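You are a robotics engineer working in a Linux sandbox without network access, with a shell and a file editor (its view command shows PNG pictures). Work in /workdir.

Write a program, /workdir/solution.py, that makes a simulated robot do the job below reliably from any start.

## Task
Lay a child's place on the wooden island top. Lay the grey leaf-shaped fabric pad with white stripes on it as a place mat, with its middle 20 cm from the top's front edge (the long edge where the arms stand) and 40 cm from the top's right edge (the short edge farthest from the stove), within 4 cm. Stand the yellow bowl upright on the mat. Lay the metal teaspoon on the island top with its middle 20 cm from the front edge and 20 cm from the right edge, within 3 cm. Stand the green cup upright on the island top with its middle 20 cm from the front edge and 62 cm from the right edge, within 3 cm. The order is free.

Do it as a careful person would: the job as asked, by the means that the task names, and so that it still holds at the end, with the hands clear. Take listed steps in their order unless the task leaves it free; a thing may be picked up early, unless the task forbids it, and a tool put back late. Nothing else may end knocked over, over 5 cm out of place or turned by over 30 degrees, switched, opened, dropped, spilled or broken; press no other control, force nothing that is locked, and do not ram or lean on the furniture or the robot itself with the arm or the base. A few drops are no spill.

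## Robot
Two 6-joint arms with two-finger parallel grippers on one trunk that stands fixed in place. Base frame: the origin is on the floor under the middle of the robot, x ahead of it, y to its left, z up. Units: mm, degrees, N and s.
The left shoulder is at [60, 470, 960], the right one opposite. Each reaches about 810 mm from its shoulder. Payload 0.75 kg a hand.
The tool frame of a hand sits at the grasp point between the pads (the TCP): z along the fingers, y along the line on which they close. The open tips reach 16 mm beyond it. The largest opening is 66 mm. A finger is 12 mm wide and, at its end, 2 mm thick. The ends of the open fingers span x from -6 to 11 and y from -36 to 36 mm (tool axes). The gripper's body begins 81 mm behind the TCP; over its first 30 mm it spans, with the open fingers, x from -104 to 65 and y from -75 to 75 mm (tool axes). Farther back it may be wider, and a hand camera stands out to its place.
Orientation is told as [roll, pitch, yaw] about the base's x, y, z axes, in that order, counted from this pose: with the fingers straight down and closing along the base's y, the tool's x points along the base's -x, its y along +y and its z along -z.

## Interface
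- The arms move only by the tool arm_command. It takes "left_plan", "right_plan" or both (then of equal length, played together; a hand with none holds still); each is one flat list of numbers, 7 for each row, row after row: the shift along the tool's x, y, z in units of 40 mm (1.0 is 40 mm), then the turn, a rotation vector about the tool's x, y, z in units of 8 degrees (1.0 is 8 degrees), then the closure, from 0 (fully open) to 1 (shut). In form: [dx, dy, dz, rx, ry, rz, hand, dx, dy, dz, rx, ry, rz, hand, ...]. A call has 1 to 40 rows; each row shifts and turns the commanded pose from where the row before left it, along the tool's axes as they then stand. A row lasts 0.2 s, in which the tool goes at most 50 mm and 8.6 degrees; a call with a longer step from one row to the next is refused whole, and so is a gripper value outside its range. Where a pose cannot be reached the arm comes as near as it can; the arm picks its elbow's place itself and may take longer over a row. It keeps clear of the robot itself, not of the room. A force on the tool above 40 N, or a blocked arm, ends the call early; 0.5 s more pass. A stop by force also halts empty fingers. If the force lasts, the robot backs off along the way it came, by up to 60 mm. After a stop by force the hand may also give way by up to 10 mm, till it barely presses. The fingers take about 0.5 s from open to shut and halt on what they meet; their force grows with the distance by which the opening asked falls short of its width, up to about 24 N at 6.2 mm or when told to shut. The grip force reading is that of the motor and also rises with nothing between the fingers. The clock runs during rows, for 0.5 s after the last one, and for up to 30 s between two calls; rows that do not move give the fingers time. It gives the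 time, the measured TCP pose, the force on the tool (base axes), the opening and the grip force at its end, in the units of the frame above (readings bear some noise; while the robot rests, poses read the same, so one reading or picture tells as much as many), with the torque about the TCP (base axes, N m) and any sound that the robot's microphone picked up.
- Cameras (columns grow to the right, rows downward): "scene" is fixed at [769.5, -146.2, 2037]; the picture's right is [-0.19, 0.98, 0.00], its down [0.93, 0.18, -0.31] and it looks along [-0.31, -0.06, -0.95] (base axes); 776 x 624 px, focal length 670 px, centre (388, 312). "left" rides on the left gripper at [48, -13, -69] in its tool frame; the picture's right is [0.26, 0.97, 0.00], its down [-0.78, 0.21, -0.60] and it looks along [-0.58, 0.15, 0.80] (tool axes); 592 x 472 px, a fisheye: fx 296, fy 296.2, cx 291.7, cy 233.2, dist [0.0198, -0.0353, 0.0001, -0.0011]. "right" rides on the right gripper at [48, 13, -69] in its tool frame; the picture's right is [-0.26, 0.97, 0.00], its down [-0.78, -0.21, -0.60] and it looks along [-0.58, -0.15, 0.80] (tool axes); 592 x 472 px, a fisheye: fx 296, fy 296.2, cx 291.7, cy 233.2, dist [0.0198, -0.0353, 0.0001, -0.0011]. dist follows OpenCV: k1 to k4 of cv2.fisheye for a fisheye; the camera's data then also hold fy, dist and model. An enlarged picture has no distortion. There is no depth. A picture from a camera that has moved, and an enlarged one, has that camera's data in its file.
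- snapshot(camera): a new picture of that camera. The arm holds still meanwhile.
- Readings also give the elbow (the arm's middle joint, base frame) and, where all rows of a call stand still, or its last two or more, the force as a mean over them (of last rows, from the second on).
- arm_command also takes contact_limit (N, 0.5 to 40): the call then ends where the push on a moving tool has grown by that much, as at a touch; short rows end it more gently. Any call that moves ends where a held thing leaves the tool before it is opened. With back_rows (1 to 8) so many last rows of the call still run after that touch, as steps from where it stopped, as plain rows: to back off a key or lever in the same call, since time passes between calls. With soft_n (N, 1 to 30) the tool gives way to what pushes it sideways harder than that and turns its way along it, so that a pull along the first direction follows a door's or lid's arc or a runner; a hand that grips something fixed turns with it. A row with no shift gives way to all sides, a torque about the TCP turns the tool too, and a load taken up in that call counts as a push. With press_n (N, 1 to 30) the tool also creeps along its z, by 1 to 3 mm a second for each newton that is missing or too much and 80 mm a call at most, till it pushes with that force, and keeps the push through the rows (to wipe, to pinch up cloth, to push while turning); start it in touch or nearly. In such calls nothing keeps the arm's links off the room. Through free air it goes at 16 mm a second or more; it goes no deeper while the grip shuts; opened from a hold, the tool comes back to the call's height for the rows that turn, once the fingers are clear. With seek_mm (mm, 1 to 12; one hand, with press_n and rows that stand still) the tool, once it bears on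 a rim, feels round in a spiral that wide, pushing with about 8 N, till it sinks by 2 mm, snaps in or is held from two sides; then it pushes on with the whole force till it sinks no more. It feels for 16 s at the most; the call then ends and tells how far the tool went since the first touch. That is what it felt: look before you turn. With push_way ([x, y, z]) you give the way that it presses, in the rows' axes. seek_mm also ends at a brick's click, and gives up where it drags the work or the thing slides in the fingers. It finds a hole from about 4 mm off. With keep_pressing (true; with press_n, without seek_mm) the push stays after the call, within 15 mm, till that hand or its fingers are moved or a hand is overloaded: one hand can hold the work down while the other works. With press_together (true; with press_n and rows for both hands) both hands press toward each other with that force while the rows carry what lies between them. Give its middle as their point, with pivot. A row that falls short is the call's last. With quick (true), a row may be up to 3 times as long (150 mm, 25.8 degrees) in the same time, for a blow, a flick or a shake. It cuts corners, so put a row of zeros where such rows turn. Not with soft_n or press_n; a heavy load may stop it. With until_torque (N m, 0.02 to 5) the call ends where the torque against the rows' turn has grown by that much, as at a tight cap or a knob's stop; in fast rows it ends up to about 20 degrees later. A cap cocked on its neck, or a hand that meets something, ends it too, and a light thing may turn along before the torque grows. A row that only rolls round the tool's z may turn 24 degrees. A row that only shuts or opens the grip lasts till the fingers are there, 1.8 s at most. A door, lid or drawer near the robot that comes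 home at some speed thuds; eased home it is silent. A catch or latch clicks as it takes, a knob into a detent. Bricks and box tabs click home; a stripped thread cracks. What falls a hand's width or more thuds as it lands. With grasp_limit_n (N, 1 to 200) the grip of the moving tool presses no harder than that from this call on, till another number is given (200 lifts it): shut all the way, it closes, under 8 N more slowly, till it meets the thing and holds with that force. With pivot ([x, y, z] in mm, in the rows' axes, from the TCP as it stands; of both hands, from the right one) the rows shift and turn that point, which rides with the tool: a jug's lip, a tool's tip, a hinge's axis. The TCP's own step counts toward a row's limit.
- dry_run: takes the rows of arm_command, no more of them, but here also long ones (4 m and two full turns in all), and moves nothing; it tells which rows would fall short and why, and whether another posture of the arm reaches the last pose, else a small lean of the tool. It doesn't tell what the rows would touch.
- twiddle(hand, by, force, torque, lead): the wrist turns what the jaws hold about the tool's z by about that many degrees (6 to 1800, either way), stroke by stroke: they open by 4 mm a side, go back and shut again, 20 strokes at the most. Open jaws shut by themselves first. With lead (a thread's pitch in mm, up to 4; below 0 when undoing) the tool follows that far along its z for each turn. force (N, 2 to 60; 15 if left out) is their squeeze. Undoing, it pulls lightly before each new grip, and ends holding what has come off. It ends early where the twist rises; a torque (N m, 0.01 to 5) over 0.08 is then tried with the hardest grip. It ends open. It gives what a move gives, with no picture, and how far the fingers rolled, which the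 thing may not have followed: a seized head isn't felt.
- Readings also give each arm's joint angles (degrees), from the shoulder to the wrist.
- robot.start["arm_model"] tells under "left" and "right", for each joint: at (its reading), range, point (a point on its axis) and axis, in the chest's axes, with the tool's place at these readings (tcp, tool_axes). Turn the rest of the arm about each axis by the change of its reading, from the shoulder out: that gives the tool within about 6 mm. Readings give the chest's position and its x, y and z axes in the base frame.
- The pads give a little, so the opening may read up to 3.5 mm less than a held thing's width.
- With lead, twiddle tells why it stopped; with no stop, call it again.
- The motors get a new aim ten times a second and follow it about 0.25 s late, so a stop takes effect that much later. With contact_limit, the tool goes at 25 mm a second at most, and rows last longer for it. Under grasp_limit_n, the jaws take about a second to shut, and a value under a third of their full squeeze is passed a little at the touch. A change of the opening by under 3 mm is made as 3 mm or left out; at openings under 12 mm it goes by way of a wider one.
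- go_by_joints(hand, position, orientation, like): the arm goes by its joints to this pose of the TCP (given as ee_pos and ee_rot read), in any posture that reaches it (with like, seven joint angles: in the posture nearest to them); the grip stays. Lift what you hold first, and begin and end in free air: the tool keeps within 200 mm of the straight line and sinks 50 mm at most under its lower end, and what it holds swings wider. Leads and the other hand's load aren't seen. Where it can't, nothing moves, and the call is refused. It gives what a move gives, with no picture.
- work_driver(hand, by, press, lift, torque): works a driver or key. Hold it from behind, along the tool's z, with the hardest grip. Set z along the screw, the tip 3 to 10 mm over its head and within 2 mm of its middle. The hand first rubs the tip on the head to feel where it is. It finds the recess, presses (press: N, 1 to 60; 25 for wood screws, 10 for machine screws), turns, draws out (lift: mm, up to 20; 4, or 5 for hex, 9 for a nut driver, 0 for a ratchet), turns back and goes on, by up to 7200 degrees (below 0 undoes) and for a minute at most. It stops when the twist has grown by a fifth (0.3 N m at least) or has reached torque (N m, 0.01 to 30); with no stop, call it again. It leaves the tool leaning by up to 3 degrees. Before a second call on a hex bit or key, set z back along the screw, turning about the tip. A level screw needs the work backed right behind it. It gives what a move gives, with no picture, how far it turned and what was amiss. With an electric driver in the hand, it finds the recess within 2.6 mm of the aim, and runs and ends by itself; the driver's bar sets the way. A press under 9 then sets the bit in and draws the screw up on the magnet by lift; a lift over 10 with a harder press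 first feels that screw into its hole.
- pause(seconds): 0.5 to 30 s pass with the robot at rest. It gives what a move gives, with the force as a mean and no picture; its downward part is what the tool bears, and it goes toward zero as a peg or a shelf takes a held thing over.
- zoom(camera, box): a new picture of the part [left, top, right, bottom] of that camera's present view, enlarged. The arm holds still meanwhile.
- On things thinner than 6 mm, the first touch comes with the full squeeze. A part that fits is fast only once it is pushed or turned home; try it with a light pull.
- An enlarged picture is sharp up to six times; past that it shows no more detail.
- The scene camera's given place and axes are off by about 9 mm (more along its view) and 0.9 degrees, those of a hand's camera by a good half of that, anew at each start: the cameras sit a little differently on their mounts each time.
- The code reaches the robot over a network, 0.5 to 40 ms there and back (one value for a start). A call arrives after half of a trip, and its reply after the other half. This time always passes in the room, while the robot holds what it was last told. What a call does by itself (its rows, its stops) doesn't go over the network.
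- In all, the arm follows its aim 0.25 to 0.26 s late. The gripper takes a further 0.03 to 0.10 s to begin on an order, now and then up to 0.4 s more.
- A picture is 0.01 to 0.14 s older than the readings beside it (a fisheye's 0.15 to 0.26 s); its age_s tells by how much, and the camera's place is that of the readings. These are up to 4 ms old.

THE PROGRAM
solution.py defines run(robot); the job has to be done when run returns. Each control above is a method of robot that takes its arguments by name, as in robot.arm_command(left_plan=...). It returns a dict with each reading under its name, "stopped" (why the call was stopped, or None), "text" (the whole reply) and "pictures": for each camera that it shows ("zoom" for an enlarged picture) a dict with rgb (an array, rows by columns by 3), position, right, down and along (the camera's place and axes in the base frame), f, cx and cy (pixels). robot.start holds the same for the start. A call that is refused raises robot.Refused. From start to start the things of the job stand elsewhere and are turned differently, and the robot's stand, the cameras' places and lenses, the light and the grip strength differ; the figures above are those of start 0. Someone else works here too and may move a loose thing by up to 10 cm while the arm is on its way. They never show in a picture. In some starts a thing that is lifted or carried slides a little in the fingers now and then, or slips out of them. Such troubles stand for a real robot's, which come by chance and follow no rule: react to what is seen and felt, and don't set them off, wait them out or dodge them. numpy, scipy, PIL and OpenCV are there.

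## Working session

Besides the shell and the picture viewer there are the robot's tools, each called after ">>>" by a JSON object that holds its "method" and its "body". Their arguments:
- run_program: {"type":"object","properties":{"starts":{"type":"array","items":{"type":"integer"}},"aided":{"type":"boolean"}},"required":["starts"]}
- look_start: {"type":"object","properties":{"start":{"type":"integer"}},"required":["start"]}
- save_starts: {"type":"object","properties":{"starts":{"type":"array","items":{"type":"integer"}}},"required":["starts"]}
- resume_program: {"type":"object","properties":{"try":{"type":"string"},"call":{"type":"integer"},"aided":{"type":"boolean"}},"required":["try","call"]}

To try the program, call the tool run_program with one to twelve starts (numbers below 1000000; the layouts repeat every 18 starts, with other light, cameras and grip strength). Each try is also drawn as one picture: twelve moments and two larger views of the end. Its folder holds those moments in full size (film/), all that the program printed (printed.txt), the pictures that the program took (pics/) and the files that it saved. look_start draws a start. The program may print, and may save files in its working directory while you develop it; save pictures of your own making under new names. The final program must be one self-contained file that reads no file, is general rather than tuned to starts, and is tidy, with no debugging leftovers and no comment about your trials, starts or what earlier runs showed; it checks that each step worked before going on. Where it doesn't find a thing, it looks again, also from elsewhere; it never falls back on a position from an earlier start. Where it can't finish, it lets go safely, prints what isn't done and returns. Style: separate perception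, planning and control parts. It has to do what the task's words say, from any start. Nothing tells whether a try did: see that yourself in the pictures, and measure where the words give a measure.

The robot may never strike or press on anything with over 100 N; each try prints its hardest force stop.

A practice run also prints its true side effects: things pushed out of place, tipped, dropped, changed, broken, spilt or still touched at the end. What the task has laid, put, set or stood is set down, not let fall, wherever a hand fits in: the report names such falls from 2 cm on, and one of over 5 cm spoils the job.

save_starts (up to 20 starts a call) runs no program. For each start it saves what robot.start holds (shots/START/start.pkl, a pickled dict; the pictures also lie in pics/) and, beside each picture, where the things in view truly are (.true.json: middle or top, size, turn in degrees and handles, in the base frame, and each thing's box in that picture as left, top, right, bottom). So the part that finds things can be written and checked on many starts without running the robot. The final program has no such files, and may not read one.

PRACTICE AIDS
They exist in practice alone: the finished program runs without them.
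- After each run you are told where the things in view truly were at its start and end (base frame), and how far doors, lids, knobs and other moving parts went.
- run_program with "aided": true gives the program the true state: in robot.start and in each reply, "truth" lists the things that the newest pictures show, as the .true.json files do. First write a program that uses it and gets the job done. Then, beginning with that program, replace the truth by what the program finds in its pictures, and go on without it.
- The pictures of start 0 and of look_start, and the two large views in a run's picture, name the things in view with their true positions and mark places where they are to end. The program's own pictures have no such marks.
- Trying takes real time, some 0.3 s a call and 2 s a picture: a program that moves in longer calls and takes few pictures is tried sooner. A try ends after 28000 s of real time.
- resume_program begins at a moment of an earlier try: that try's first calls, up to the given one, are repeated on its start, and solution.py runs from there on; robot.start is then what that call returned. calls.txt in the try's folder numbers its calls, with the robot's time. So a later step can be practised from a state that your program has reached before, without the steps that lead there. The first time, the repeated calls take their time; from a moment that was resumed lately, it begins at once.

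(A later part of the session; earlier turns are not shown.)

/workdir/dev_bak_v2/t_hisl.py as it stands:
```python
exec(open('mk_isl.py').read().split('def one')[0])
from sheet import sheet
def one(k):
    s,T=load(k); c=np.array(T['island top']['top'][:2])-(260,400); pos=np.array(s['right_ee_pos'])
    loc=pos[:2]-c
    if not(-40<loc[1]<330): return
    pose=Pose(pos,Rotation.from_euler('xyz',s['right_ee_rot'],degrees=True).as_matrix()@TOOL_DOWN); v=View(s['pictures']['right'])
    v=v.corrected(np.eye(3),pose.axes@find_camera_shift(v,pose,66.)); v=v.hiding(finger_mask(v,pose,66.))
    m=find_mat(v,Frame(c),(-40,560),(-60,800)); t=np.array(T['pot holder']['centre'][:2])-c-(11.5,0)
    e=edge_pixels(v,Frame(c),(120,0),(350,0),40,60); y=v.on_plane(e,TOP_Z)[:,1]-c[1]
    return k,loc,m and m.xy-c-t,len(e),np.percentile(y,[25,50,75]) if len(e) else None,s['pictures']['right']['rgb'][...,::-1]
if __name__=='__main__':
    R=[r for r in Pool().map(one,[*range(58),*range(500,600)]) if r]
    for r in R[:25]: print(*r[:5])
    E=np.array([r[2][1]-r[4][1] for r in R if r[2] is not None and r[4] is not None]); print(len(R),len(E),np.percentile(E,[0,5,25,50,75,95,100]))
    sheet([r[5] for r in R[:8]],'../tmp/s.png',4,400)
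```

```bash
cd /workdir/dev && ls -la && cat t_hisl.py && cat build.sh && wc -l p_*.py
```

```text
total 1268
drwxr-xr-x  2 agent agent   4096 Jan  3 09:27 .
drwxr-xr-x 12 agent agent   4096 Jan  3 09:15 ..
-rwxr-xr-x  1 agent agent    230 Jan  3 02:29 build.sh
-rw-r--r--  1 agent agent 301170 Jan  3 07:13 clutter.pkl
-rw-r--r--  1 agent agent   3861 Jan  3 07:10 dbg.py
-rw-r--r--  1 agent agent   4284 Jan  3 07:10 e15.py
-rw-r--r--  1 agent agent   3697 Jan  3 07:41 e16.py
-rw-r--r--  1 agent agent   3268 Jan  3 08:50 e17.py
-rw-r--r--  1 agent agent   2771 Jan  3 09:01 e18.py
-rw-r--r--  1 agent agent   1639 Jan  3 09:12 e19.py
-rw-r--r--  1 agent agent    797 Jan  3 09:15 e20.py
-rw-r--r--  1 agent agent   4672 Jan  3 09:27 e21.py
-rw-r--r--  1 agent agent    111 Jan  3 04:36 edit.py
-rw-r--r--  1 agent agent  64658 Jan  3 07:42 final_v1.py
-rw-r--r--  1 agent agent  65967 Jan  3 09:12 final_v2.py
-rw-r--r--  1 agent agent    518 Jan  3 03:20 hv.py
-rw-r--r--  1 agent agent  64778 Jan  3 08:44 isl.pkl
-rw-r--r--  1 agent agent 211367 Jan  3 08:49 isl_r.pkl
-rw-r--r--  1 agent agent 126884 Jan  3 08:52 isl_r0.pkl
-rw-r--r--  1 agent agent 126884 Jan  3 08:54 isl_r1.pkl
-rw-r--r--  1 agent agent   1154 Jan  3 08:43 mk_isl.py
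-rw-r--r--  1 agent agent  17439 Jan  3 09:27 p_ctrl.py
-rw-r--r--  1 agent agent   5943 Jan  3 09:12 p_flat.py
-rw-r--r--  1 agent agent   2280 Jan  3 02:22 p_hand.py
-rw-r--r--  1 agent agent   4521 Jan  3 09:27 p_head.py
-rw-r--r--  1 agent agent   5158 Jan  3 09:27 p_island.py
-rw-r--r--  1 agent agent  18154 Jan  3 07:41 p_plan.py
-rw-r--r--  1 agent agent   4697 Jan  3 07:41 p_round.py
-rw-r--r--  1 agent agent   5319 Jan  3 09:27 p_survey.py
-rw-r--r--  1 agent agent   4264 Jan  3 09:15 p_view.py
-rw-r--r--  1 agent agent    213 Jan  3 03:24 perc.py
-rw-r--r--  1 agent agent  27501 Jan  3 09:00 ring.pkl
-rw-r--r--  1 agent agent    568 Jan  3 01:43 sheet.py
-rw-r--r--  1 agent agent   2574 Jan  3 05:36 summ.py
-rw-r--r--  1 agent agent    813 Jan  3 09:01 t_all.py
-rw-r--r--  1 agent agent    993 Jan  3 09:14 t_cam.py
-rw-r--r--  1 agent agent   1109 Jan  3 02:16 t_flat.py
-rw-r--r--  1 agent agent    811 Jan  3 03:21 t_force.py
-rw-r--r--  1 agent agent    618 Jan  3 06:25 t_grip.py
-rw-r--r--  1 agent agent   1384 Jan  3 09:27 t_hisl.py
-rw-r--r--  1 agent agent   1021 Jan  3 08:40 t_isl.py
-rw-r--r--  1 agent agent   2204 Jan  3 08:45 t_isl2.py
-rw-r--r--  1 agent agent    740 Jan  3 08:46 t_isl3.py
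-rw-r--r--  1 agent agent   1874 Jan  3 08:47 t_isl4.py
-rw-r--r--  1 agent agent    764 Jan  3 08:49 t_isl5.py
-rw-r--r--  1 agent agent   1362 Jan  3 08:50 t_isl6.py
-rw-r--r--  1 agent agent    642 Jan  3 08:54 t_isl7.py
-rw-r--r--  1 agent agent    875 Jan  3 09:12 t_isl8.py
-rw-r--r--  1 agent agent    671 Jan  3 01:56 t_island.py
-rw-r--r--  1 agent agent    532 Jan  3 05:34 t_loop.py
-rw-r--r--  1 agent agent    506 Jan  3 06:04 t_mat.py
-rw-r--r--  1 agent agent   1762 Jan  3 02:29 t_plan.py
-rw-r--r--  1 agent agent   1684 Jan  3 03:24 t_plan2.py
-rw-r--r--  1 agent agent   1824 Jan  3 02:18 t_prof.py
-rw-r--r--  1 agent agent   2049 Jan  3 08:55 t_ring.py
-rw-r--r--  1 agent agent   1078 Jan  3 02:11 t_round.py
-rw-r--r--  1 agent agent    574 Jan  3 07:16 t_s4.py
-rw-r--r--  1 agent agent   2337 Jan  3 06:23 t_spoon.py
-rw-r--r--  1 agent agent   2023 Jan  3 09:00 t_spoon2.py
-rw-r--r--  1 agent agent   1061 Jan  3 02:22 t_survey.py
-rw-r--r--  1 agent agent   2108 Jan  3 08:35 t_survey2.py
-rw-r--r--  1 agent agent   1099 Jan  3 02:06 t_tips.py
-rw-r--r--  1 agent agent   1307 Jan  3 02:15 t_v.py
-rw-r--r--  1 agent agent   2112 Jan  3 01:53 view.py
-rw-r--r--  1 agent agent   1690 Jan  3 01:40 xlib.py
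exec(open('mk_isl.py').read().split('def one')[0])
def one(k):
    s,T=load(k); c=np.array(T['island top']['top'][:2])-(260,400); pos=np.array(s['right_ee_pos'])
    loc=pos[:2]-c
    if not(-40<loc[1]<330): return
    pose=Pose(pos,Rotation.from_euler('xyz',s['right_ee_rot'],degrees=True).as_matrix()@TOOL_DOWN); v=View(s['pictures']['right'])
    v=v.corrected(np.eye(3),pose.axes@find_camera_shift(v,pose,66.)); v=v.hiding(finger_mask(v,pose,66.))
    full=View(s['pictures']['scene']); cut=c[1]+25+k%4*15
    class V2(View):
        def shows(self,pixels): return View.shows(self,pixels)&(full.on_plane(pixels,TOP_Z)[...,1]>cut)
    sv=V2(s['pictures']['scene']); isl=find_island(sv)
    if not isl or isl.right_edge_seen: return k,None,'scene',isl and isl.frame.origin-c
    t0=time.process_time(); w=find_right_edge(isl,sv,v); t0=time.process_time()-t0
    if not w: return k,None,'hand',isl.frame.origin-c
    cup=find_thing(w.correct(sv),'cup',w,{})
    return k,w.frame.from_base(cup.xy)-(np.array(T['toddler cup']['centre'][:2])-c),t0,isl.frame.origin-c
if __name__=='__main__':
    R=[r for r in Pool().map(one,[*range(58),*range(500,600)]) if r]
    bad=[r for r in R if r[1] is None or length(r[1])>12]
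    for r in bad[:30]: print(*r)
    E=np.array([[*r[1],r[2]] for r in R if r[1] is not None]); print(len(R),len(bad),np.percentile(E,[0,5,25,50,75,95,100],axis=0).T)
#!/bin/bash
cd /workdir/dev
cat p_head.py p_view.py p_island.py p_hand.py p_round.py p_flat.py p_survey.py p_plan.py p_ctrl.py > ../solution.py
[ "$1" = final ] || cat dbg.py >> ../solution.py
python3 -m py_compile ../solution.py
  394 p_ctrl.py
  124 p_flat.py
   51 p_hand.py
  133 p_head.py
  106 p_island.py
  365 p_plan.py
  110 p_round.py
  116 p_survey.py
   95 p_view.py
 1494 total
```

```bash
cd /workdir/dev && cat p_head.py p_view.py p_island.py
```

```text
"""Lays a child's place on the island top: mat, bowl, teaspoon and cup.

The program works in rounds. With both arms parked, the scene camera finds the island's edges
and the things on it; the planner picks the next move that is within reach and clear of
everything else; one arm carries it out, guided by its own camera and by touch. A move that goes
wrong is given up safely and planned afresh from the next picture.

Units are mm and degrees, in the robot's base frame unless a name or comment says otherwise.
"""
import copy
import itertools
from collections import Counter
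from dataclasses import dataclass, replace

import cv2
import numpy as np
from scipy import ndimage
from scipy.optimize import least_squares
from scipy.spatial.transform import Rotation

# Goals as (distance from the front edge, distance from the right edge). The bowl's is the mat's middle.
GOALS = {"mat": (200.0, 400.0), "spoon": (200.0, 200.0), "cup": (200.0, 620.0)}
# The mat's tolerance is a centimetre short of the task's, as its hanging loop makes its middle that uncertain.
TOLERANCES = {"mat": 30.0, "bowl": 50.0, "cup": 30.0, "spoon": 30.0}

TOP_Z, TOP_DEPTH, TOP_LENGTH = 905.0, 520.0, 1150.0
MAT_RADIUS, MAT_BULGE, MAT_HEIGHT, MAT_LOOP_REACH = 108.0, 7.0, 18.0, 142.0
SPOON_LENGTH, SPOON_HEIGHT = 140.0, 11.0
CLUTTER_HEIGHT = 150.0

FULL_OPENING, FULL_SQUEEZE, TIP_LENGTH = 66.0, 200.0, 16.0
FINGER_OUTLINE = np.array([(7.3, 29.6, -15.0), (8.5, 0.3, 16.0), (-0.9, 0.0, 16.0), (-8.4, 0.0, -30.0)])
TOOL_DOWN = np.diag([-1.0, 1.0, -1.0])
X_AXIS, Y_AXIS, UP = np.eye(3)


# ======================================================================== Geometry

def turn(axis, degrees):
    return Rotation.from_rotvec(degrees * axis, degrees=True).as_matrix()


def leaning(lean):
    """The rotation by two small angles about x and y."""
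    return Rotation.from_rotvec([lean[0], lean[1], 0.0], degrees=True).as_matrix()


def heading(degrees):
    return np.stack([np.cos(np.radians(degrees)), np.sin(np.radians(degrees))], -1)


def bearing(vector):
    return float(np.degrees(np.arctan2(vector[1], vector[0])))


def wrap(degrees):
    return (degrees + 180.0) % 360.0 - 180.0


def length(vectors):
    return np.linalg.norm(vectors, axis=-1)


def at_height(xy, z):
    xy = np.asarray(xy, float)
    return np.concatenate([xy, np.broadcast_to(np.asarray(z, float), xy.shape[:-1])[..., None]], -1)


@dataclass(frozen=True)
class Frame:
    """A level frame: its origin and its turn."""
    origin: np.ndarray
    yaw: float = 0.0

    def to_base(self, xy):
        return self.origin + np.asarray(xy, float) @ heading(self.yaw + np.array([0.0, 90.0]))

    def moved(self, xy):
        """The frame with its origin at one of its own points."""
        return Frame(self.to_base(xy), self.yaw)

    def from_base(self, xy):
        return (np.asarray(xy, float) - self.origin) @ heading(self.yaw + np.array([0.0, 90.0])).T


@dataclass(frozen=True)
class Pose:
    """A tool's place; the columns of axes are its x, y and z."""
    position: np.ndarray
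    axes: np.ndarray

    def shifted(self, shift):
        return Pose(self.position + shift, self.axes)

    def backed_off(self, distance):
        return self.shifted(-distance * self.axes[:, 2])

    def swung(self, centre, degrees):
        """The pose turned about an upright line through centre."""
        rotation = turn(UP, degrees)
        return Pose(centre + rotation @ (self.position - centre), rotation @ self.axes)

    def rotation_to(self, other):
        """The rotation vector, in this pose's axes, that turns it into the other."""
        return Rotation.from_matrix(self.axes.T @ other.axes).as_rotvec(degrees=True)

    def toward(self, other, share):
        rotation = Rotation.from_rotvec(share * self.rotation_to(other), degrees=True).as_matrix()
        return Pose(self.position + share * (other.position - self.position), self.axes @ rotation)


# ======================================================================== Perception

def disc(radius):
    return cv2.getStructuringElement(cv2.MORPH_ELLIPSE, (2 * radius + 1,) * 2)


def grown(mask, radius):
    return cv2.dilate(mask.astype(np.uint8), disc(radius)).astype(bool)


@dataclass(frozen=True)
class Sighting:
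    """Where a thing was seen: the middle of its underside, its turn and lean, and how well it fitted (0 to 1)."""
    foot: np.ndarray
    yaw: float = 0.0
    lean: tuple = (0.0, 0.0)
    support: float = 0.0

    @property
    def xy(self):
        return self.foot[:2]


class View:
    """A picture with its camera's geometry (pinhole or fisheye)."""

    def __init__(self, picture):
        self.rgb = np.asarray(picture["rgb"], np.float32)
        self.origin = np.array(picture["position"], float)
        u, _, vt = np.linalg.svd(np.array([picture[k] for k in ("right", "down", "along")], float))
        self.axes = u @ vt
        self.focal = np.array([picture["f"], picture.get("fy", picture["f"])], float)
        self.centre = np.array([picture["cx"], picture["cy"]], float)
        self.dist = np.array(picture["dist"], float) if picture.get("model") == "fisheye" else None
        self.hidden = ~self.shows(self.pixels())

    @property
    def by_hand(self):
        """Only the hands' cameras are fisheyes."""
        return self.dist is not None

    def pixels(self):
        height, width = self.rgb.shape[:2]
        return np.stack(np.meshgrid(np.arange(width), np.arange(height)), -1).astype(float)

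    def corrected(self, rotation, shift):
        """The same picture from a camera that is turned and shifted in the base frame."""
        other = copy.copy(self)
        other.axes = self.axes @ rotation.T
        other.origin = self.origin + shift
        return other

    def hiding(self, mask):
        """The same picture with more pixels that are not to be trusted."""
        other = copy.copy(self)
        other.hidden = self.hidden | mask
        return other

    def _bend(self, angle):
        return angle * np.polyval([*self.dist[::-1], 1.0], angle * angle)

    def project(self, points):
        q = (np.asarray(points, float) - self.origin) @ self.axes.T
        if self.dist is None:
            return q[..., :2] / np.maximum(q[..., 2:], 1e-3) * self.focal + self.centre
        off_axis = np.maximum(np.hypot(q[..., 0], q[..., 1]), 1e-9)
        angle = np.minimum(np.arctan2(off_axis, q[..., 2]), 1.4)
        return q[..., :2] * (self._bend(angle) / off_axis)[..., None] * self.focal + self.centre

    def rays(self, pixels):
        q = (np.asarray(pixels, float) - self.centre) / self.focal
        off_axis = np.maximum(np.hypot(q[..., 0], q[..., 1]), 1e-9)
        if self.dist is None:
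            angle = np.arctan(off_axis)
        else:
            angles = np.linspace(0.0, 1.4, 200)
            angle = np.interp(off_axis, self._bend(angles), angles)
        return at_height(q * (np.sin(angle) / off_axis)[..., None], np.cos(angle)) @ self.axes

    def on_plane(self, pixels, z):
        rays = self.rays(pixels)
        return (self.origin + rays * ((z - self.origin[2]) / np.minimum(rays[..., 2:], -1e-3)))[..., :2]

    def shows(self, pixels):
        height, width = self.rgb.shape[:2]
        inside = np.all((pixels > 2) & (pixels < (width - 3, height - 3)), -1)
        if self.dist is not None:
            inside &= length((pixels - self.centre) / self.focal) < 1.0
        return inside

    def trusts(self, pixels):
        """Which of a 2-D array of pixels are in the picture and not hidden."""
        return self.shows(pixels) & (self.sample(pixels, self.hidden.astype(np.float32)) == 0)

    def sample(self, pixels, image=None):
        """Values of the picture (or of an image of its size) at a 2-D array of pixels."""
        pixels = np.clip(pixels, -1e4, 1e4).astype(np.float32)
        return cv2.remap(self.rgb if image is None else image, pixels, None, cv2.INTER_LINEAR,
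                         borderMode=cv2.BORDER_REPLICATE)


class PlanView:
    """A picture redrawn as seen from straight above, on a level plane at height z."""

    def __init__(self, view, frame, x_range, y_range, z, cell):
        self.frame, self.corner, self.cell = frame, (x_range[0], y_range[0]), cell
        grid = np.stack(np.meshgrid(np.arange(*x_range, cell), np.arange(*y_range, cell), indexing="ij"), -1)
        self.xy = frame.to_base(grid)
        pixels = view.project(at_height(self.xy, z))
        self.valid = view.trusts(pixels)
        self.rgb = view.sample(pixels)

    def sample(self, image, xy):
        """Values of an image of the plan's size at points of the base frame."""
        cells = (self.frame.from_base(xy) - self.corner) / self.cell
        return ndimage.map_coordinates(image.astype(np.float32), np.moveaxis(cells, -1, 0), order=1)


def contrast(rgb, axis):
    """How much the colour changes along an axis, relative to its brightness."""
    smooth = np.log(ndimage.gaussian_filter1d(rgb, 1.0, axis=1 - axis) + 25.0)
    return length(np.gradient(smooth, axis=axis))


def rough_island(view):
    """The top's front right corner and turn, roughly: the robot's stand may be taken for the front edge."""
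    best = (-1.0, 0.0, 0.0)
    for yaw in np.arange(-12.0, 12.1, 1.0):
        plan = PlanView(view, Frame(np.zeros(2), yaw), (120, 1020), (-350, 350), TOP_Z, 3.0)
        lines = ((np.minimum(contrast(plan.rgb, 0), 0.15) * plan.valid).sum(1) + 0.9) / (plan.valid.sum(1) + 30)
        gap = int(TOP_DEPTH / plan.cell)
        pairs = lines[:-gap] * ndimage.maximum_filter1d(lines, 11)[gap:]
        best = max(best, (pairs.max(), yaw, 120 + plan.cell * pairs.argmax()))
    _, yaw, front = best
    frame = Frame(np.zeros(2), yaw)
    plan = PlanView(view, frame, (front + 25, front + TOP_DEPTH - 25), (-900, 600), TOP_Z, 2.0)
    across = ndimage.maximum_filter1d(contrast(plan.rgb, 1), 5, axis=1)
    seen = plan.valid.sum(0)
    broken = (((across > 0.035) & plan.valid).sum(0) > 0.85 * seen) | (seen < 25)
    runs, count = ndimage.label(~broken)
    if not count:
        return None
    longest = np.flatnonzero(runs == np.bincount(runs[runs > 0]).argmax())
    return Frame(frame.to_base([front, -900 + plan.cell * (longest[0] - 3)]), yaw)


def edge_pixels(view, frame, start, end, inside, outside):
    """Pixels of the first clear colour step met when crossing a line on the top from inside (its left) to outside."""
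    line = np.linspace(start, end, 350)
    outward = heading(bearing(line[-1] - line[0]) - 90.0)
    offsets = np.arange(-inside, outside + 0.1, 1.0)
    pixels = view.project(at_height(frame.to_base(line[:, None] + offsets[:, None] * outward), TOP_Z))
    strength = contrast(ndimage.uniform_filter1d(view.sample(pixels), 5, axis=0), 1)[::5]
    pixels = pixels[::5]
    beyond = np.arange(len(offsets)) - (strength > 0.11).argmax(1)[:, None]
    found = pixels[np.arange(len(pixels)), (strength * (beyond >= 0) * (beyond < 6)).argmax(1)]
    return found[view.trusts(pixels).all(1) & (strength.max(1) > 0.11)]


@dataclass(frozen=True)
class Island:
    """The top's frame (x from the front edge, y from the right edge) and the correction of the camera that saw it."""
    frame: Frame
    rotation: np.ndarray
    shift: np.ndarray
    right_edge_seen: bool = True

    def correct(self, view):
        return view.corrected(self.rotation, self.shift)

    def nudged(self, xy):
        """The island and the camera moved together, to agree with what a hand has seen."""
        return replace(self, frame=Frame(self.frame.origin + xy, self.frame.yaw), shift=self.shift + at_height(xy, 0.0))

    def inside(self, xy):
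        """How far points lie inside the top's edges."""
        local = self.frame.from_base(xy)
        return np.minimum(local, (TOP_DEPTH, TOP_LENGTH) - local).min(-1)

    def edges(self, view, inside, outside):
        """Pixels found near the front, back and right edges."""
        lines = (((0, 900), (0, 30)), ((TOP_DEPTH, 30), (TOP_DEPTH, 900)), ((30, 0), (TOP_DEPTH - 30, 0)))
        return [edge_pixels(self.correct(view), self.frame, *line, inside, outside) for line in lines]

    def misses(self, view, edges):
        """How far such pixels lie from those three edges."""
        front, back, right = (self.frame.from_base(self.correct(view).on_plane(pixels, TOP_Z)) for pixels in edges)
        return front[:, 0], back[:, 0] - TOP_DEPTH, right[:, 1]


def fit_island(view, frame):
    """Fits the top's edges; their known shape also corrects the camera's tilt and height. Gives a score as well."""
    def unpack(p):
        return Island(Frame(p[:2], p[2]), leaning(p[3:5]), p[5] * UP)

    def oddness(p):
        return p[3:] / ((3.0, 3.0, 8.0) if view.by_hand else (0.7, 0.7, 15.0))

    def residuals(p, edges, soft):
        misses = np.concatenate(unpack(p).misses(view, edges)) / soft
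        return np.concatenate([0.4 * soft * np.sign(misses) * np.sqrt(np.log1p(misses ** 2)), oddness(p)])

    p = np.array([*frame.origin, frame.yaw, 0.0, 0.0, 0.0])
    for reach, soft in ((28.0, 5.0), (16.0, 2.5), (8.0, 1.25)):
        edges = unpack(p).edges(view, reach, reach)
        p = least_squares(residuals, p, args=(edges, soft), x_scale=(10, 10, 1, 1, 1, 10)).x
    island = unpack(p)
    near, far = ([np.sum(np.abs(miss) < 2.5) for miss in island.misses(view, island.edges(view, inside, 8.0))]
                 for inside in (8.0, 90.0))
    return replace(island, right_edge_seen=near[2] >= 8), (near[0] >= 20) * (sum(far) - np.sum(oddness(p) ** 2))


def best_island(view, frame, shifts):
    """The best of the fits that begin at the given shifts of a frame, or None."""
    island, score = max((fit_island(view, frame.moved(shift)) for shift in shifts), key=lambda fit: fit[1])
    return island if score > 0.0 else None


def find_island(scene_view):
    rough = rough_island(scene_view)
    return rough and best_island(scene_view, rough, [(inward, 0.0) for inward in np.arange(0.0, 100.0, 12.0)])
```

```bash
cd /workdir/dev && cat p_hand.py p_round.py p_flat.py p_survey.py
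```

```text
def in_tool_frame(view, pose):
    other = copy.copy(view)
    other.origin = pose.axes.T @ (view.origin - pose.position)
    other.axes = view.axes @ pose.axes
    return other


def finger_outline(side, opening, reach=1.0):
    """Corners of a finger's outline in the tool frame: outer flank, both ends of the tip, inner flank."""
    corners = FINGER_OUTLINE.copy()
    corners[[0, 3]] = corners[[1, 2]] + reach * (corners[[0, 3]] - corners[[1, 2]])
    return (corners + (0.0, opening / 2, 0.0)) * (1, side, 1)


def find_camera_shift(view, pose, opening):
    """Where a hand's camera sits against its given place (tool frame), from the fingers in its picture."""
    local = in_tool_frame(view, pose)
    points, normals = [], []
    for side in (-1, 1):
        corners = finger_outline(side, opening, 0.6)
        middle = local.project(corners).mean(0)
        for a, b in zip(corners, corners[1:]):
            first, last = local.project([a, b])
            normal = heading(bearing(last - first) + 90.0)
            points.append(np.linspace(a, b, 14)[1:-1])
            normals += [normal * np.sign(normal @ (first - middle))] * 12
    points, normals = np.concatenate(points), np.array(normals)
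    brightness = np.log(view.rgb[..., 0] + 15.0)
    shift = np.zeros(3)
    for step, count, blur in ((1.8, 12, 2.5), (0.4, 7, 0.7)):
        image = cv2.GaussianBlur(brightness, (0, 0), blur)
        ticks = step * np.arange(-count, count + 1)
        shifts = shift + np.stack(np.meshgrid(ticks, ticks, ticks), -1).reshape(-1, 3)
        pixels = local.project(points - shifts[:, None])
        across = (1.0 + blur) * normals
        scores = np.tanh(view.sample(pixels + across, image) - view.sample(pixels - across, image)).mean(1)
        shift = shifts[scores.argmax()]
    return shift if scores.max() > 0.3 else None


def finger_mask(view, pose, opening):
    """Pixels of a hand's picture that its fingers may cover."""
    local = in_tool_frame(view, pose)
    mask = np.zeros(view.rgb.shape[:2], np.uint8)
    for side in (-1, 1):
        corners = local.project(finger_outline(side, opening))
        corners[[0, 3]] += 8.0 * (corners[[0, 3]] - corners[[1, 2]])
        cv2.fillPoly(mask, [corners.round().astype(np.int32)], 1)
    return grown(mask, 7)


def yellowness(rgb):
    r, g, b = np.moveaxis(rgb, -1, 0)
    return (g - b - 0.7 * np.maximum(r - g, 0) - 3.0 * np.maximum(g - r, 0)) / (g + 30.0)


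def greenness(rgb):
    r, g, b = np.moveaxis(rgb, -1, 0)
    return (g - np.maximum(r, b)) / (g + 25.0)


@dataclass(frozen=True)
class Vessel:
    """A round, open thing: its outer profile as (height, radius) pairs, and how to tell its colour."""
    profile: tuple
    colour: object
    threshold: float

    @property
    def height(self):
        return self.profile[-1][0]

    @property
    def radius(self):
        return self.profile[-1][1]

    @property
    def foot_radius(self):
        return self.profile[0][1]

    def rings(self, count=12):
        heights = np.linspace(0.0, self.height, count)
        return heights, np.interp(heights, *zip(*self.profile))


VESSELS = {"bowl": Vessel(((0, 26.5), (8, 39), (16, 47), (24, 52), (32, 55), (46, 58.5)), yellowness, 0.45),
           "cup": Vessel(((0, 25.3), (85, 32)), greenness, 0.3)}


def free_outline(blob, hidden):
    """Pixels of a blob's outline that lie on its convex hull and border on nothing that hides it."""
    contours, _ = cv2.findContours(blob.astype(np.uint8), cv2.RETR_EXTERNAL, cv2.CHAIN_APPROX_NONE)
    outline = np.concatenate(contours)[:, 0]
    near_hull = np.zeros(blob.shape, np.uint8)
    cv2.polylines(near_hull, [cv2.convexHull(outline)], True, 1, 5)
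    free = (near_hull > 0) & ~grown(hidden, 3)
    return outline[free[outline[:, 1], outline[:, 0]]].astype(float)


def vessel_outlines(view, vessel, search):
    """Outlines of the largest patches of the vessel's colour that reach into the searched pixels."""
    smooth = cv2.GaussianBlur(view.rgb, (0, 0), 1.0)
    score = vessel.colour(smooth)
    usable = search & ~view.hidden
    if usable.sum() < 200:
        return []
    background = np.percentile(score[usable], 35)
    peak = cv2.erode(np.where(usable, score, -1.0).astype(np.float32), disc(3)).max()
    if peak - background < 0.13:
        return []
    patches = (score > background + vessel.threshold * (peak - background)) & ~view.hidden
    labels, count = ndimage.label(cv2.morphologyEx(patches.astype(np.uint8), cv2.MORPH_OPEN, disc(1)))
    areas = np.bincount(labels[usable], minlength=count + 1)[1:]
    shade = smooth.max(-1) < 0.35 * np.median(smooth.max(-1)[usable])
    blobs = [labels == k + 1 for k in np.argsort(-areas)[:3] if areas[k] > 150]
    if len(blobs) > 1:
        blobs.append(np.any(blobs[:2], 0))
    return [free_outline(blob, view.hidden | (shade & ~patches)) for blob in blobs]


def silhouette_gaps(origin, rays, vessel, foot, lean):
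    """By how much each ray passes outside a vessel (mm); zero for the rays along its outline."""
    axes = leaning(lean)
    start, rays = (origin - foot) @ axes, rays @ axes
    heights, radii = vessel.rings()
    steps = (heights - start[2]) / np.minimum(rays[:, 2:], -0.05)
    offsets = start[:2] + steps[..., None] * rays[:, None, :2]
    distance = length(offsets) + 1e-9
    slant = np.einsum("ijk,ik->ij", offsets, rays[:, :2]) / distance / rays[:, 2:]
    return ((distance - radii) / np.hypot(1.0, slant)).min(1)


def fit_vessel(view, vessel, outline, z, z_spread, lean_spread):
    outline = outline[::max(1, len(outline) // 150)]
    rays = view.rays(outline)

    def gaps(p):
        return silhouette_gaps(view.origin, rays, vessel, p[:3], p[3:])

    def residuals(p):
        return np.concatenate([np.tanh(gaps(p) / soft) * soft * 0.25, (p[2:] - (z, 0, 0)) / spreads])

    middle = np.median(view.on_plane(outline, z + 0.5 * vessel.height), 0)
    shifts = itertools.product(np.arange(-45.0, 46.0, 15.0), repeat=2)
    starts = (np.array([*(middle + shift), z, 0.0, 0.0]) for shift in shifts)
    p = min(starts, key=lambda start: np.minimum(np.abs(gaps(start)), 20.0).sum())
    for soft, spreads in ((20.0, (0.3, 0.2, 0.2)), (5.0, (z_spread, 0.5, 0.5)), (2.5, (z_spread, *[lean_spread] * 2))):
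        p = least_squares(residuals, p, max_nfev=30).x
    good = np.abs(gaps(p)) < 3.0
    around = outline[good] - view.project(p[:3] + 0.7 * vessel.height * UP)
    sectors = np.unique(np.floor(np.arctan2(around[:, 1], around[:, 0]) / np.pi * 12))
    return Sighting(p[:3], lean=tuple(p[3:]), support=len(sectors) / 24 * good.mean())


def find_vessel(view, vessel, search, z, z_spread=0.3, lean_spread=0.2):
    """An upright vessel that stands at about height z, or None."""
    fits = [fit_vessel(view, vessel, outline, z, z_spread, lean_spread)
            for outline in vessel_outlines(view, vessel, search) if len(outline) > 30]
    return max((fit for fit in fits if fit.support > 0.3), key=lambda fit: fit.support, default=None)


def correlate(image, kernel):
    return cv2.filter2D(image.astype(np.float32), -1, kernel.astype(np.float32), borderType=cv2.BORDER_CONSTANT)


def kernel_grid(radius, cell):
    ticks = cell * np.arange(-int(radius / cell), int(radius / cell) + 1)
    return np.meshgrid(ticks, ticks, indexing="ij")


def peak_cell(image):
    return np.unravel_index(image.argmax(), image.shape)


def averaging(mask):
    return mask / mask.sum()


def find_mat(view, frame, x_range, y_range):
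    """The striped pad: found by its stripes, measured by its outline, a square with round corners."""
    plan = PlanView(view, frame, x_range, y_range, TOP_Z + MAT_HEIGHT - 2.0, 2.0)
    valid = plan.valid
    warmth = plan.rgb @ np.float32([1.5, 0.0, -0.8])
    ground = cv2.morphologyEx(plan.rgb, cv2.MORPH_OPEN, disc(4))
    stripes = (np.log((plan.rgb[..., 2] + 10.0) / (ground[..., 2] + 10.0)) > 0.35) & valid
    stripes &= plan.rgb[..., 2] > 0.6 * plan.rgb[..., 0]
    radius = np.hypot(*kernel_grid(145.0, plan.cell))
    density = correlate(stripes, averaging(radius < 100.0))
    if density.max() < 0.03:
        return None
    densest = length(plan.xy - plan.xy[peak_cell(density)])
    striped = grown(stripes, 9)
    warmth = cv2.morphologyEx(warmth, cv2.MORPH_OPEN, disc(4))
    grey = np.median(warmth[striped & valid & (densest < 90.0)])
    wood = np.percentile(warmth[valid & (densest < 220.0)], 75)
    woodiness = np.clip((warmth - grey) / max(wood - grey, 1.0), 0.0, 1.0)
    votes = valid * (1.0 * (striped & (woodiness < 0.3)) - (woodiness > 0.5))
    scores = correlate(votes, averaging(radius < 100.0) - averaging((radius > 118.0) & (radius < 140.0)))
    centre = plan.xy[peak_cell(scores * (density > 0.4 * density.max()))]

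    angles = np.arange(0.0, 360.0, 3.0)
    spokes = centre + np.arange(80.0, 141.0)[:, None] * heading(angles)[:, None]
    across = plan.sample(woodiness, spokes)
    edge = spokes[np.arange(len(angles)), np.gradient(across, axis=1).argmax(1)]
    clean = (across[:, 0] < 0.3) & (across[:, -1] > 0.5) & (plan.sample(valid, spokes).min(1) > 0.9)
    edge = edge[clean & (plan.sample(striped, edge + 0.1 * (centre - edge)) > 0.5)]
    if len(edge) < 15:
        return None

    def gaps(p):
        spoke = edge - p[:2]
        angle = np.arctan2(spoke[:, 1], spoke[:, 0]) - np.radians(p[2])
        return length(spoke) - MAT_RADIUS - MAT_BULGE * np.cos(4.0 * angle)

    fit = min((least_squares(gaps, [*centre, yaw], loss="cauchy", f_scale=2.0) for yaw in (0.0, 30.0, 60.0)),
              key=lambda result: result.cost)
    return Sighting(at_height(fit.x[:2], TOP_Z), support=np.sum(np.abs(gaps(fit.x)) < 5.0) / len(angles))


def spoon_parts(along, across):
    """Masks of a teaspoon's handle and bowl and of the bare wood beside each, from distances to its middle."""
    handle_gap = np.abs(across) - np.interp(along, (-55.0, 23.0), (4.5, 2.3))
    bowl_gap = 14.0 * (np.hypot((along - 46.5) / 23.0, across / 14.0) - 1.0)
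    return ((handle_gap < 0) & (along > -69.0) & (along < 23.0),
            ((handle_gap > 2.0) & (handle_gap < 7.0) & (along > -76.0) & (along < 15.0))
            | ((handle_gap <= 2.0) & (along > -78.0) & (along < -72.0)),
            bowl_gap < 0,
            (bowl_gap > 2.0) & (bowl_gap < 7.0) & (along > 30.0))


def strangeness(plan):
    """How much each cell of a plan view differs from the wood around it, from 0 to 1."""
    filled = np.where(plan.valid[..., None], plan.rgb, np.median(plan.rgb[plan.valid], 0))
    wood = cv2.medianBlur(filled.astype(np.uint8), 2 * int(35.0 / plan.cell) + 1)
    difference = np.log((filled + 15.0) / (wood + 15.0))
    tint = difference[..., 2] - difference[..., 0]
    return np.minimum(np.hypot(difference.mean(-1), 2.0 * tint) / 0.6, 1.0)


def match_spoon(view, frame, x_range, y_range, yaws, cell, alone=False):
    """The best fit of the spoon's shape with its middle in the ranges; if alone, with plain wood wide around it."""
    reach, best = 80.0, Sighting(np.zeros(3))
    ranges = np.add((x_range, y_range), (-reach, reach))
    plan = PlanView(view, frame, *ranges, TOP_Z + SPOON_HEIGHT, cell)
    if plan.valid.sum() < 500:
        return best
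    image = strangeness(plan)
    x, y = kernel_grid(reach, cell)
    inner = (slice(len(x) // 2, -(len(x) // 2)),) * 2

    def standing_out(part, surroundings):
        return np.maximum(correlate(image, averaging(part) - averaging(surroundings))[inner], 0.0)

    for yaw in yaws:
        c, s = heading(yaw - frame.yaw)
        handle, beside, bowl, around = spoon_parts(c * x + s * y, c * y - s * x)
        scores = np.sqrt(standing_out(handle, beside) * standing_out(bowl, around))
        if alone:
            ring = grown(handle | bowl, int(26.0 / cell)) & ~grown(handle | bowl, int(8.0 / cell))
            scores -= correlate(image, averaging(ring))[inner]
        peak = peak_cell(scores)
        if scores[peak] > best.support:
            best = Sighting(at_height(plan.xy[inner][peak], TOP_Z), wrap(yaw), support=float(scores[peak]))
    return best


def refine_spoon(view, rough):
    yaws = rough.yaw + np.arange(-4.0, 4.1, 1.0)
    found = match_spoon(view, Frame(rough.xy, rough.yaw), (-10.0, 10.0), (-6.0, 6.0), yaws, 0.8)
    return found if found.support > 0.3 else None


def find_spoon(view, frame, x_range, y_range):
    """The teaspoon on bare wood, or None; its yaw points from its handle to its bowl."""
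    rough = match_spoon(view, frame, x_range, y_range, range(0, 360, 5), 2.0, alone=True)
    return refine_spoon(view, rough) if rough.support > 0.28 else None


def find_spoon_near(view, last):
    """The teaspoon close to its last place and turn, or None; farther off, edges and shadows could pass for it."""
    yaws = last.yaw + np.arange(-20.0, 21.0, 5.0)
    rough = match_spoon(view, Frame(last.xy, last.yaw), (-56.0, 56.0), (-56.0, 56.0), yaws, 2.0)
    return refine_spoon(view, rough) if rough.support > 0.38 else None


def surface_points(name, sighting):
    """Points spread over a thing's outside."""
    around = heading(np.arange(0.0, 360.0, 10.0))
    if name in VESSELS:
        local = np.concatenate([at_height(radius * around, height) for height, radius in zip(*VESSELS[name].rings(5))])
    elif name == "mat":
        local = at_height((MAT_RADIUS + MAT_BULGE) * heading(np.arange(0.0, 360.0, 4.0)), MAT_HEIGHT)
    else:
        handle = np.linspace((-SPOON_LENGTH / 2, 0.0), (23.0, 0.0), 10)
        local = at_height(np.concatenate([handle, (46.5, 0.0) + (23.0, 14.0) * around[::3]]), SPOON_HEIGHT)
    return sighting.foot + local @ turn(UP, sighting.yaw).T


def covered_by(view, things, margin):
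    """The pixels that show these things or lie within a margin (mm) of them."""
    mask = np.zeros(view.rgb.shape[:2], np.uint8)
    offsets = at_height(margin * heading(np.arange(0.0, 360.0, 45.0)), 0.0)
    for name, sighting in things.items():
        pixels = view.project((surface_points(name, sighting)[:, None] + offsets).reshape(-1, 3))
        pixels = np.clip(pixels, -3000, 3000).round().astype(np.int32)
        cv2.fillConvexPoly(mask, cv2.convexHull(pixels), 1)
    return mask.astype(bool)


def ground_height(xy, things):
    """The height of what a thing at this place stands on: the mat or the top."""
    on_mat = "mat" in things and length(xy - things["mat"].xy) < MAT_RADIUS
    return TOP_Z + MAT_HEIGHT * on_mat


def over_top(view, island):
    """The pixels that look at the top."""
    return island.inside(view.on_plane(view.pixels(), TOP_Z)) > (8.0 if view.by_hand else 3.0)


def bare_wood(view, island, others, margin):
    """The picture with the other things and all beyond the top hidden."""
    return view.hiding(~over_top(view, island) | covered_by(view, others, margin))


def find_thing(view, name, island, others, near=None):
    """Looks for a thing on the whole top, or near a place. A hand's camera may be off in tilt and height."""
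    area = (island.frame, (-40.0, TOP_DEPTH + 40.0), (-60.0, TOP_LENGTH))
    if near is not None:
        area = (Frame(near), (-220.0, 220.0), (-220.0, 220.0))
    if name == "mat":
        found = find_mat(view, *area)
        return found if found and found.support > 0.2 else None
    if name == "spoon":
        return find_spoon(bare_wood(view, island, others, 30.0 if view.by_hand else 4.0), *area)
    vessel, search = VESSELS[name], over_top(view, island)
    spreads = (6.0, 4.0) if view.by_hand else (0.3, 0.2)
    if near is not None:
        search &= length(view.on_plane(view.pixels(), TOP_Z) - near) < 260.0
        return find_vessel(view, vessel, search, ground_height(near, others), *spreads)
    found = find_vessel(view, vessel, search, TOP_Z, *spreads)
    if found and ground_height(found.xy, others) > TOP_Z:
        return find_vessel(view, vessel, search, TOP_Z + MAT_HEIGHT, *spreads)
    return found


def find_again(view, name, island, others, last):
    """Looks for a thing round its last place."""
    return find_spoon_near(view, last) if name == "spoon" else find_thing(view, name, island, others, last.xy)


def find_right_edge(island, scene_view, hand_view):
    """Completes an island whose right edge the scene camera misses: a hand sees how far the mat lies from that edge."""
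    by_hand = best_island(hand_view, island.frame, itertools.product((-25.0, 0.0, 25.0), range(-150, 31, 30)))
    if not by_hand or not by_hand.right_edge_seen:
        return None
    distances = []
    for top, view in ((island, scene_view), (by_hand, hand_view)):
        mat = find_thing(top.correct(view), "mat", top, {})
        if not mat:
            return None
        distances.append(top.frame.from_base(mat.xy)[1])
    return replace(island, frame=island.frame.moved((0.0, distances[0] - distances[1])), right_edge_seen=True)


def find_clutter(view, island, things):
    """Points on the outlines of all else that stands on the top."""
    known = covered_by(view, things, 12.0)
    plan = PlanView(view.hiding(known), island.frame, (14.0, TOP_DEPTH - 14.0), (14.0, TOP_LENGTH - 14.0), TOP_Z, 2.0)
    edges = (np.hypot(contrast(plan.rgb, 0), contrast(plan.rgb, 1)) > 0.14) & ~grown(~plan.valid, 2)
    if "mat" in things:
        edges &= length(plan.xy - things["mat"].xy) > MAT_LOOP_REACH + 8.0
    labels, _ = ndimage.label(grown(edges, 2))
    edges &= np.bincount(labels.ravel(), edges.ravel())[labels] > 25
    return np.unique(np.round(plan.xy[edges] / 10.0), axis=0) * 10.0


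@dataclass(frozen=True)
class Layout:
    """What is known of the island top: the job's things by name, and the outlines of everything else."""
    island: Island
    things: dict
    clutter: np.ndarray

    def others(self, name):
        return {other: sighting for other, sighting in self.things.items() if other != name}

    def nudged(self, xy):
        things = {name: replace(seen, foot=seen.foot + at_height(xy, 0.0)) for name, seen in self.things.items()}
        return Layout(self.island.nudged(xy), things, self.clutter + xy)


def survey(scene_view, island):
    view, things = island.correct(scene_view), {}
    for name in TOLERANCES:
        found = find_thing(view, name, island, things)
        if found:
            things[name] = found
    return Layout(island, things, find_clutter(view, island, things))
```

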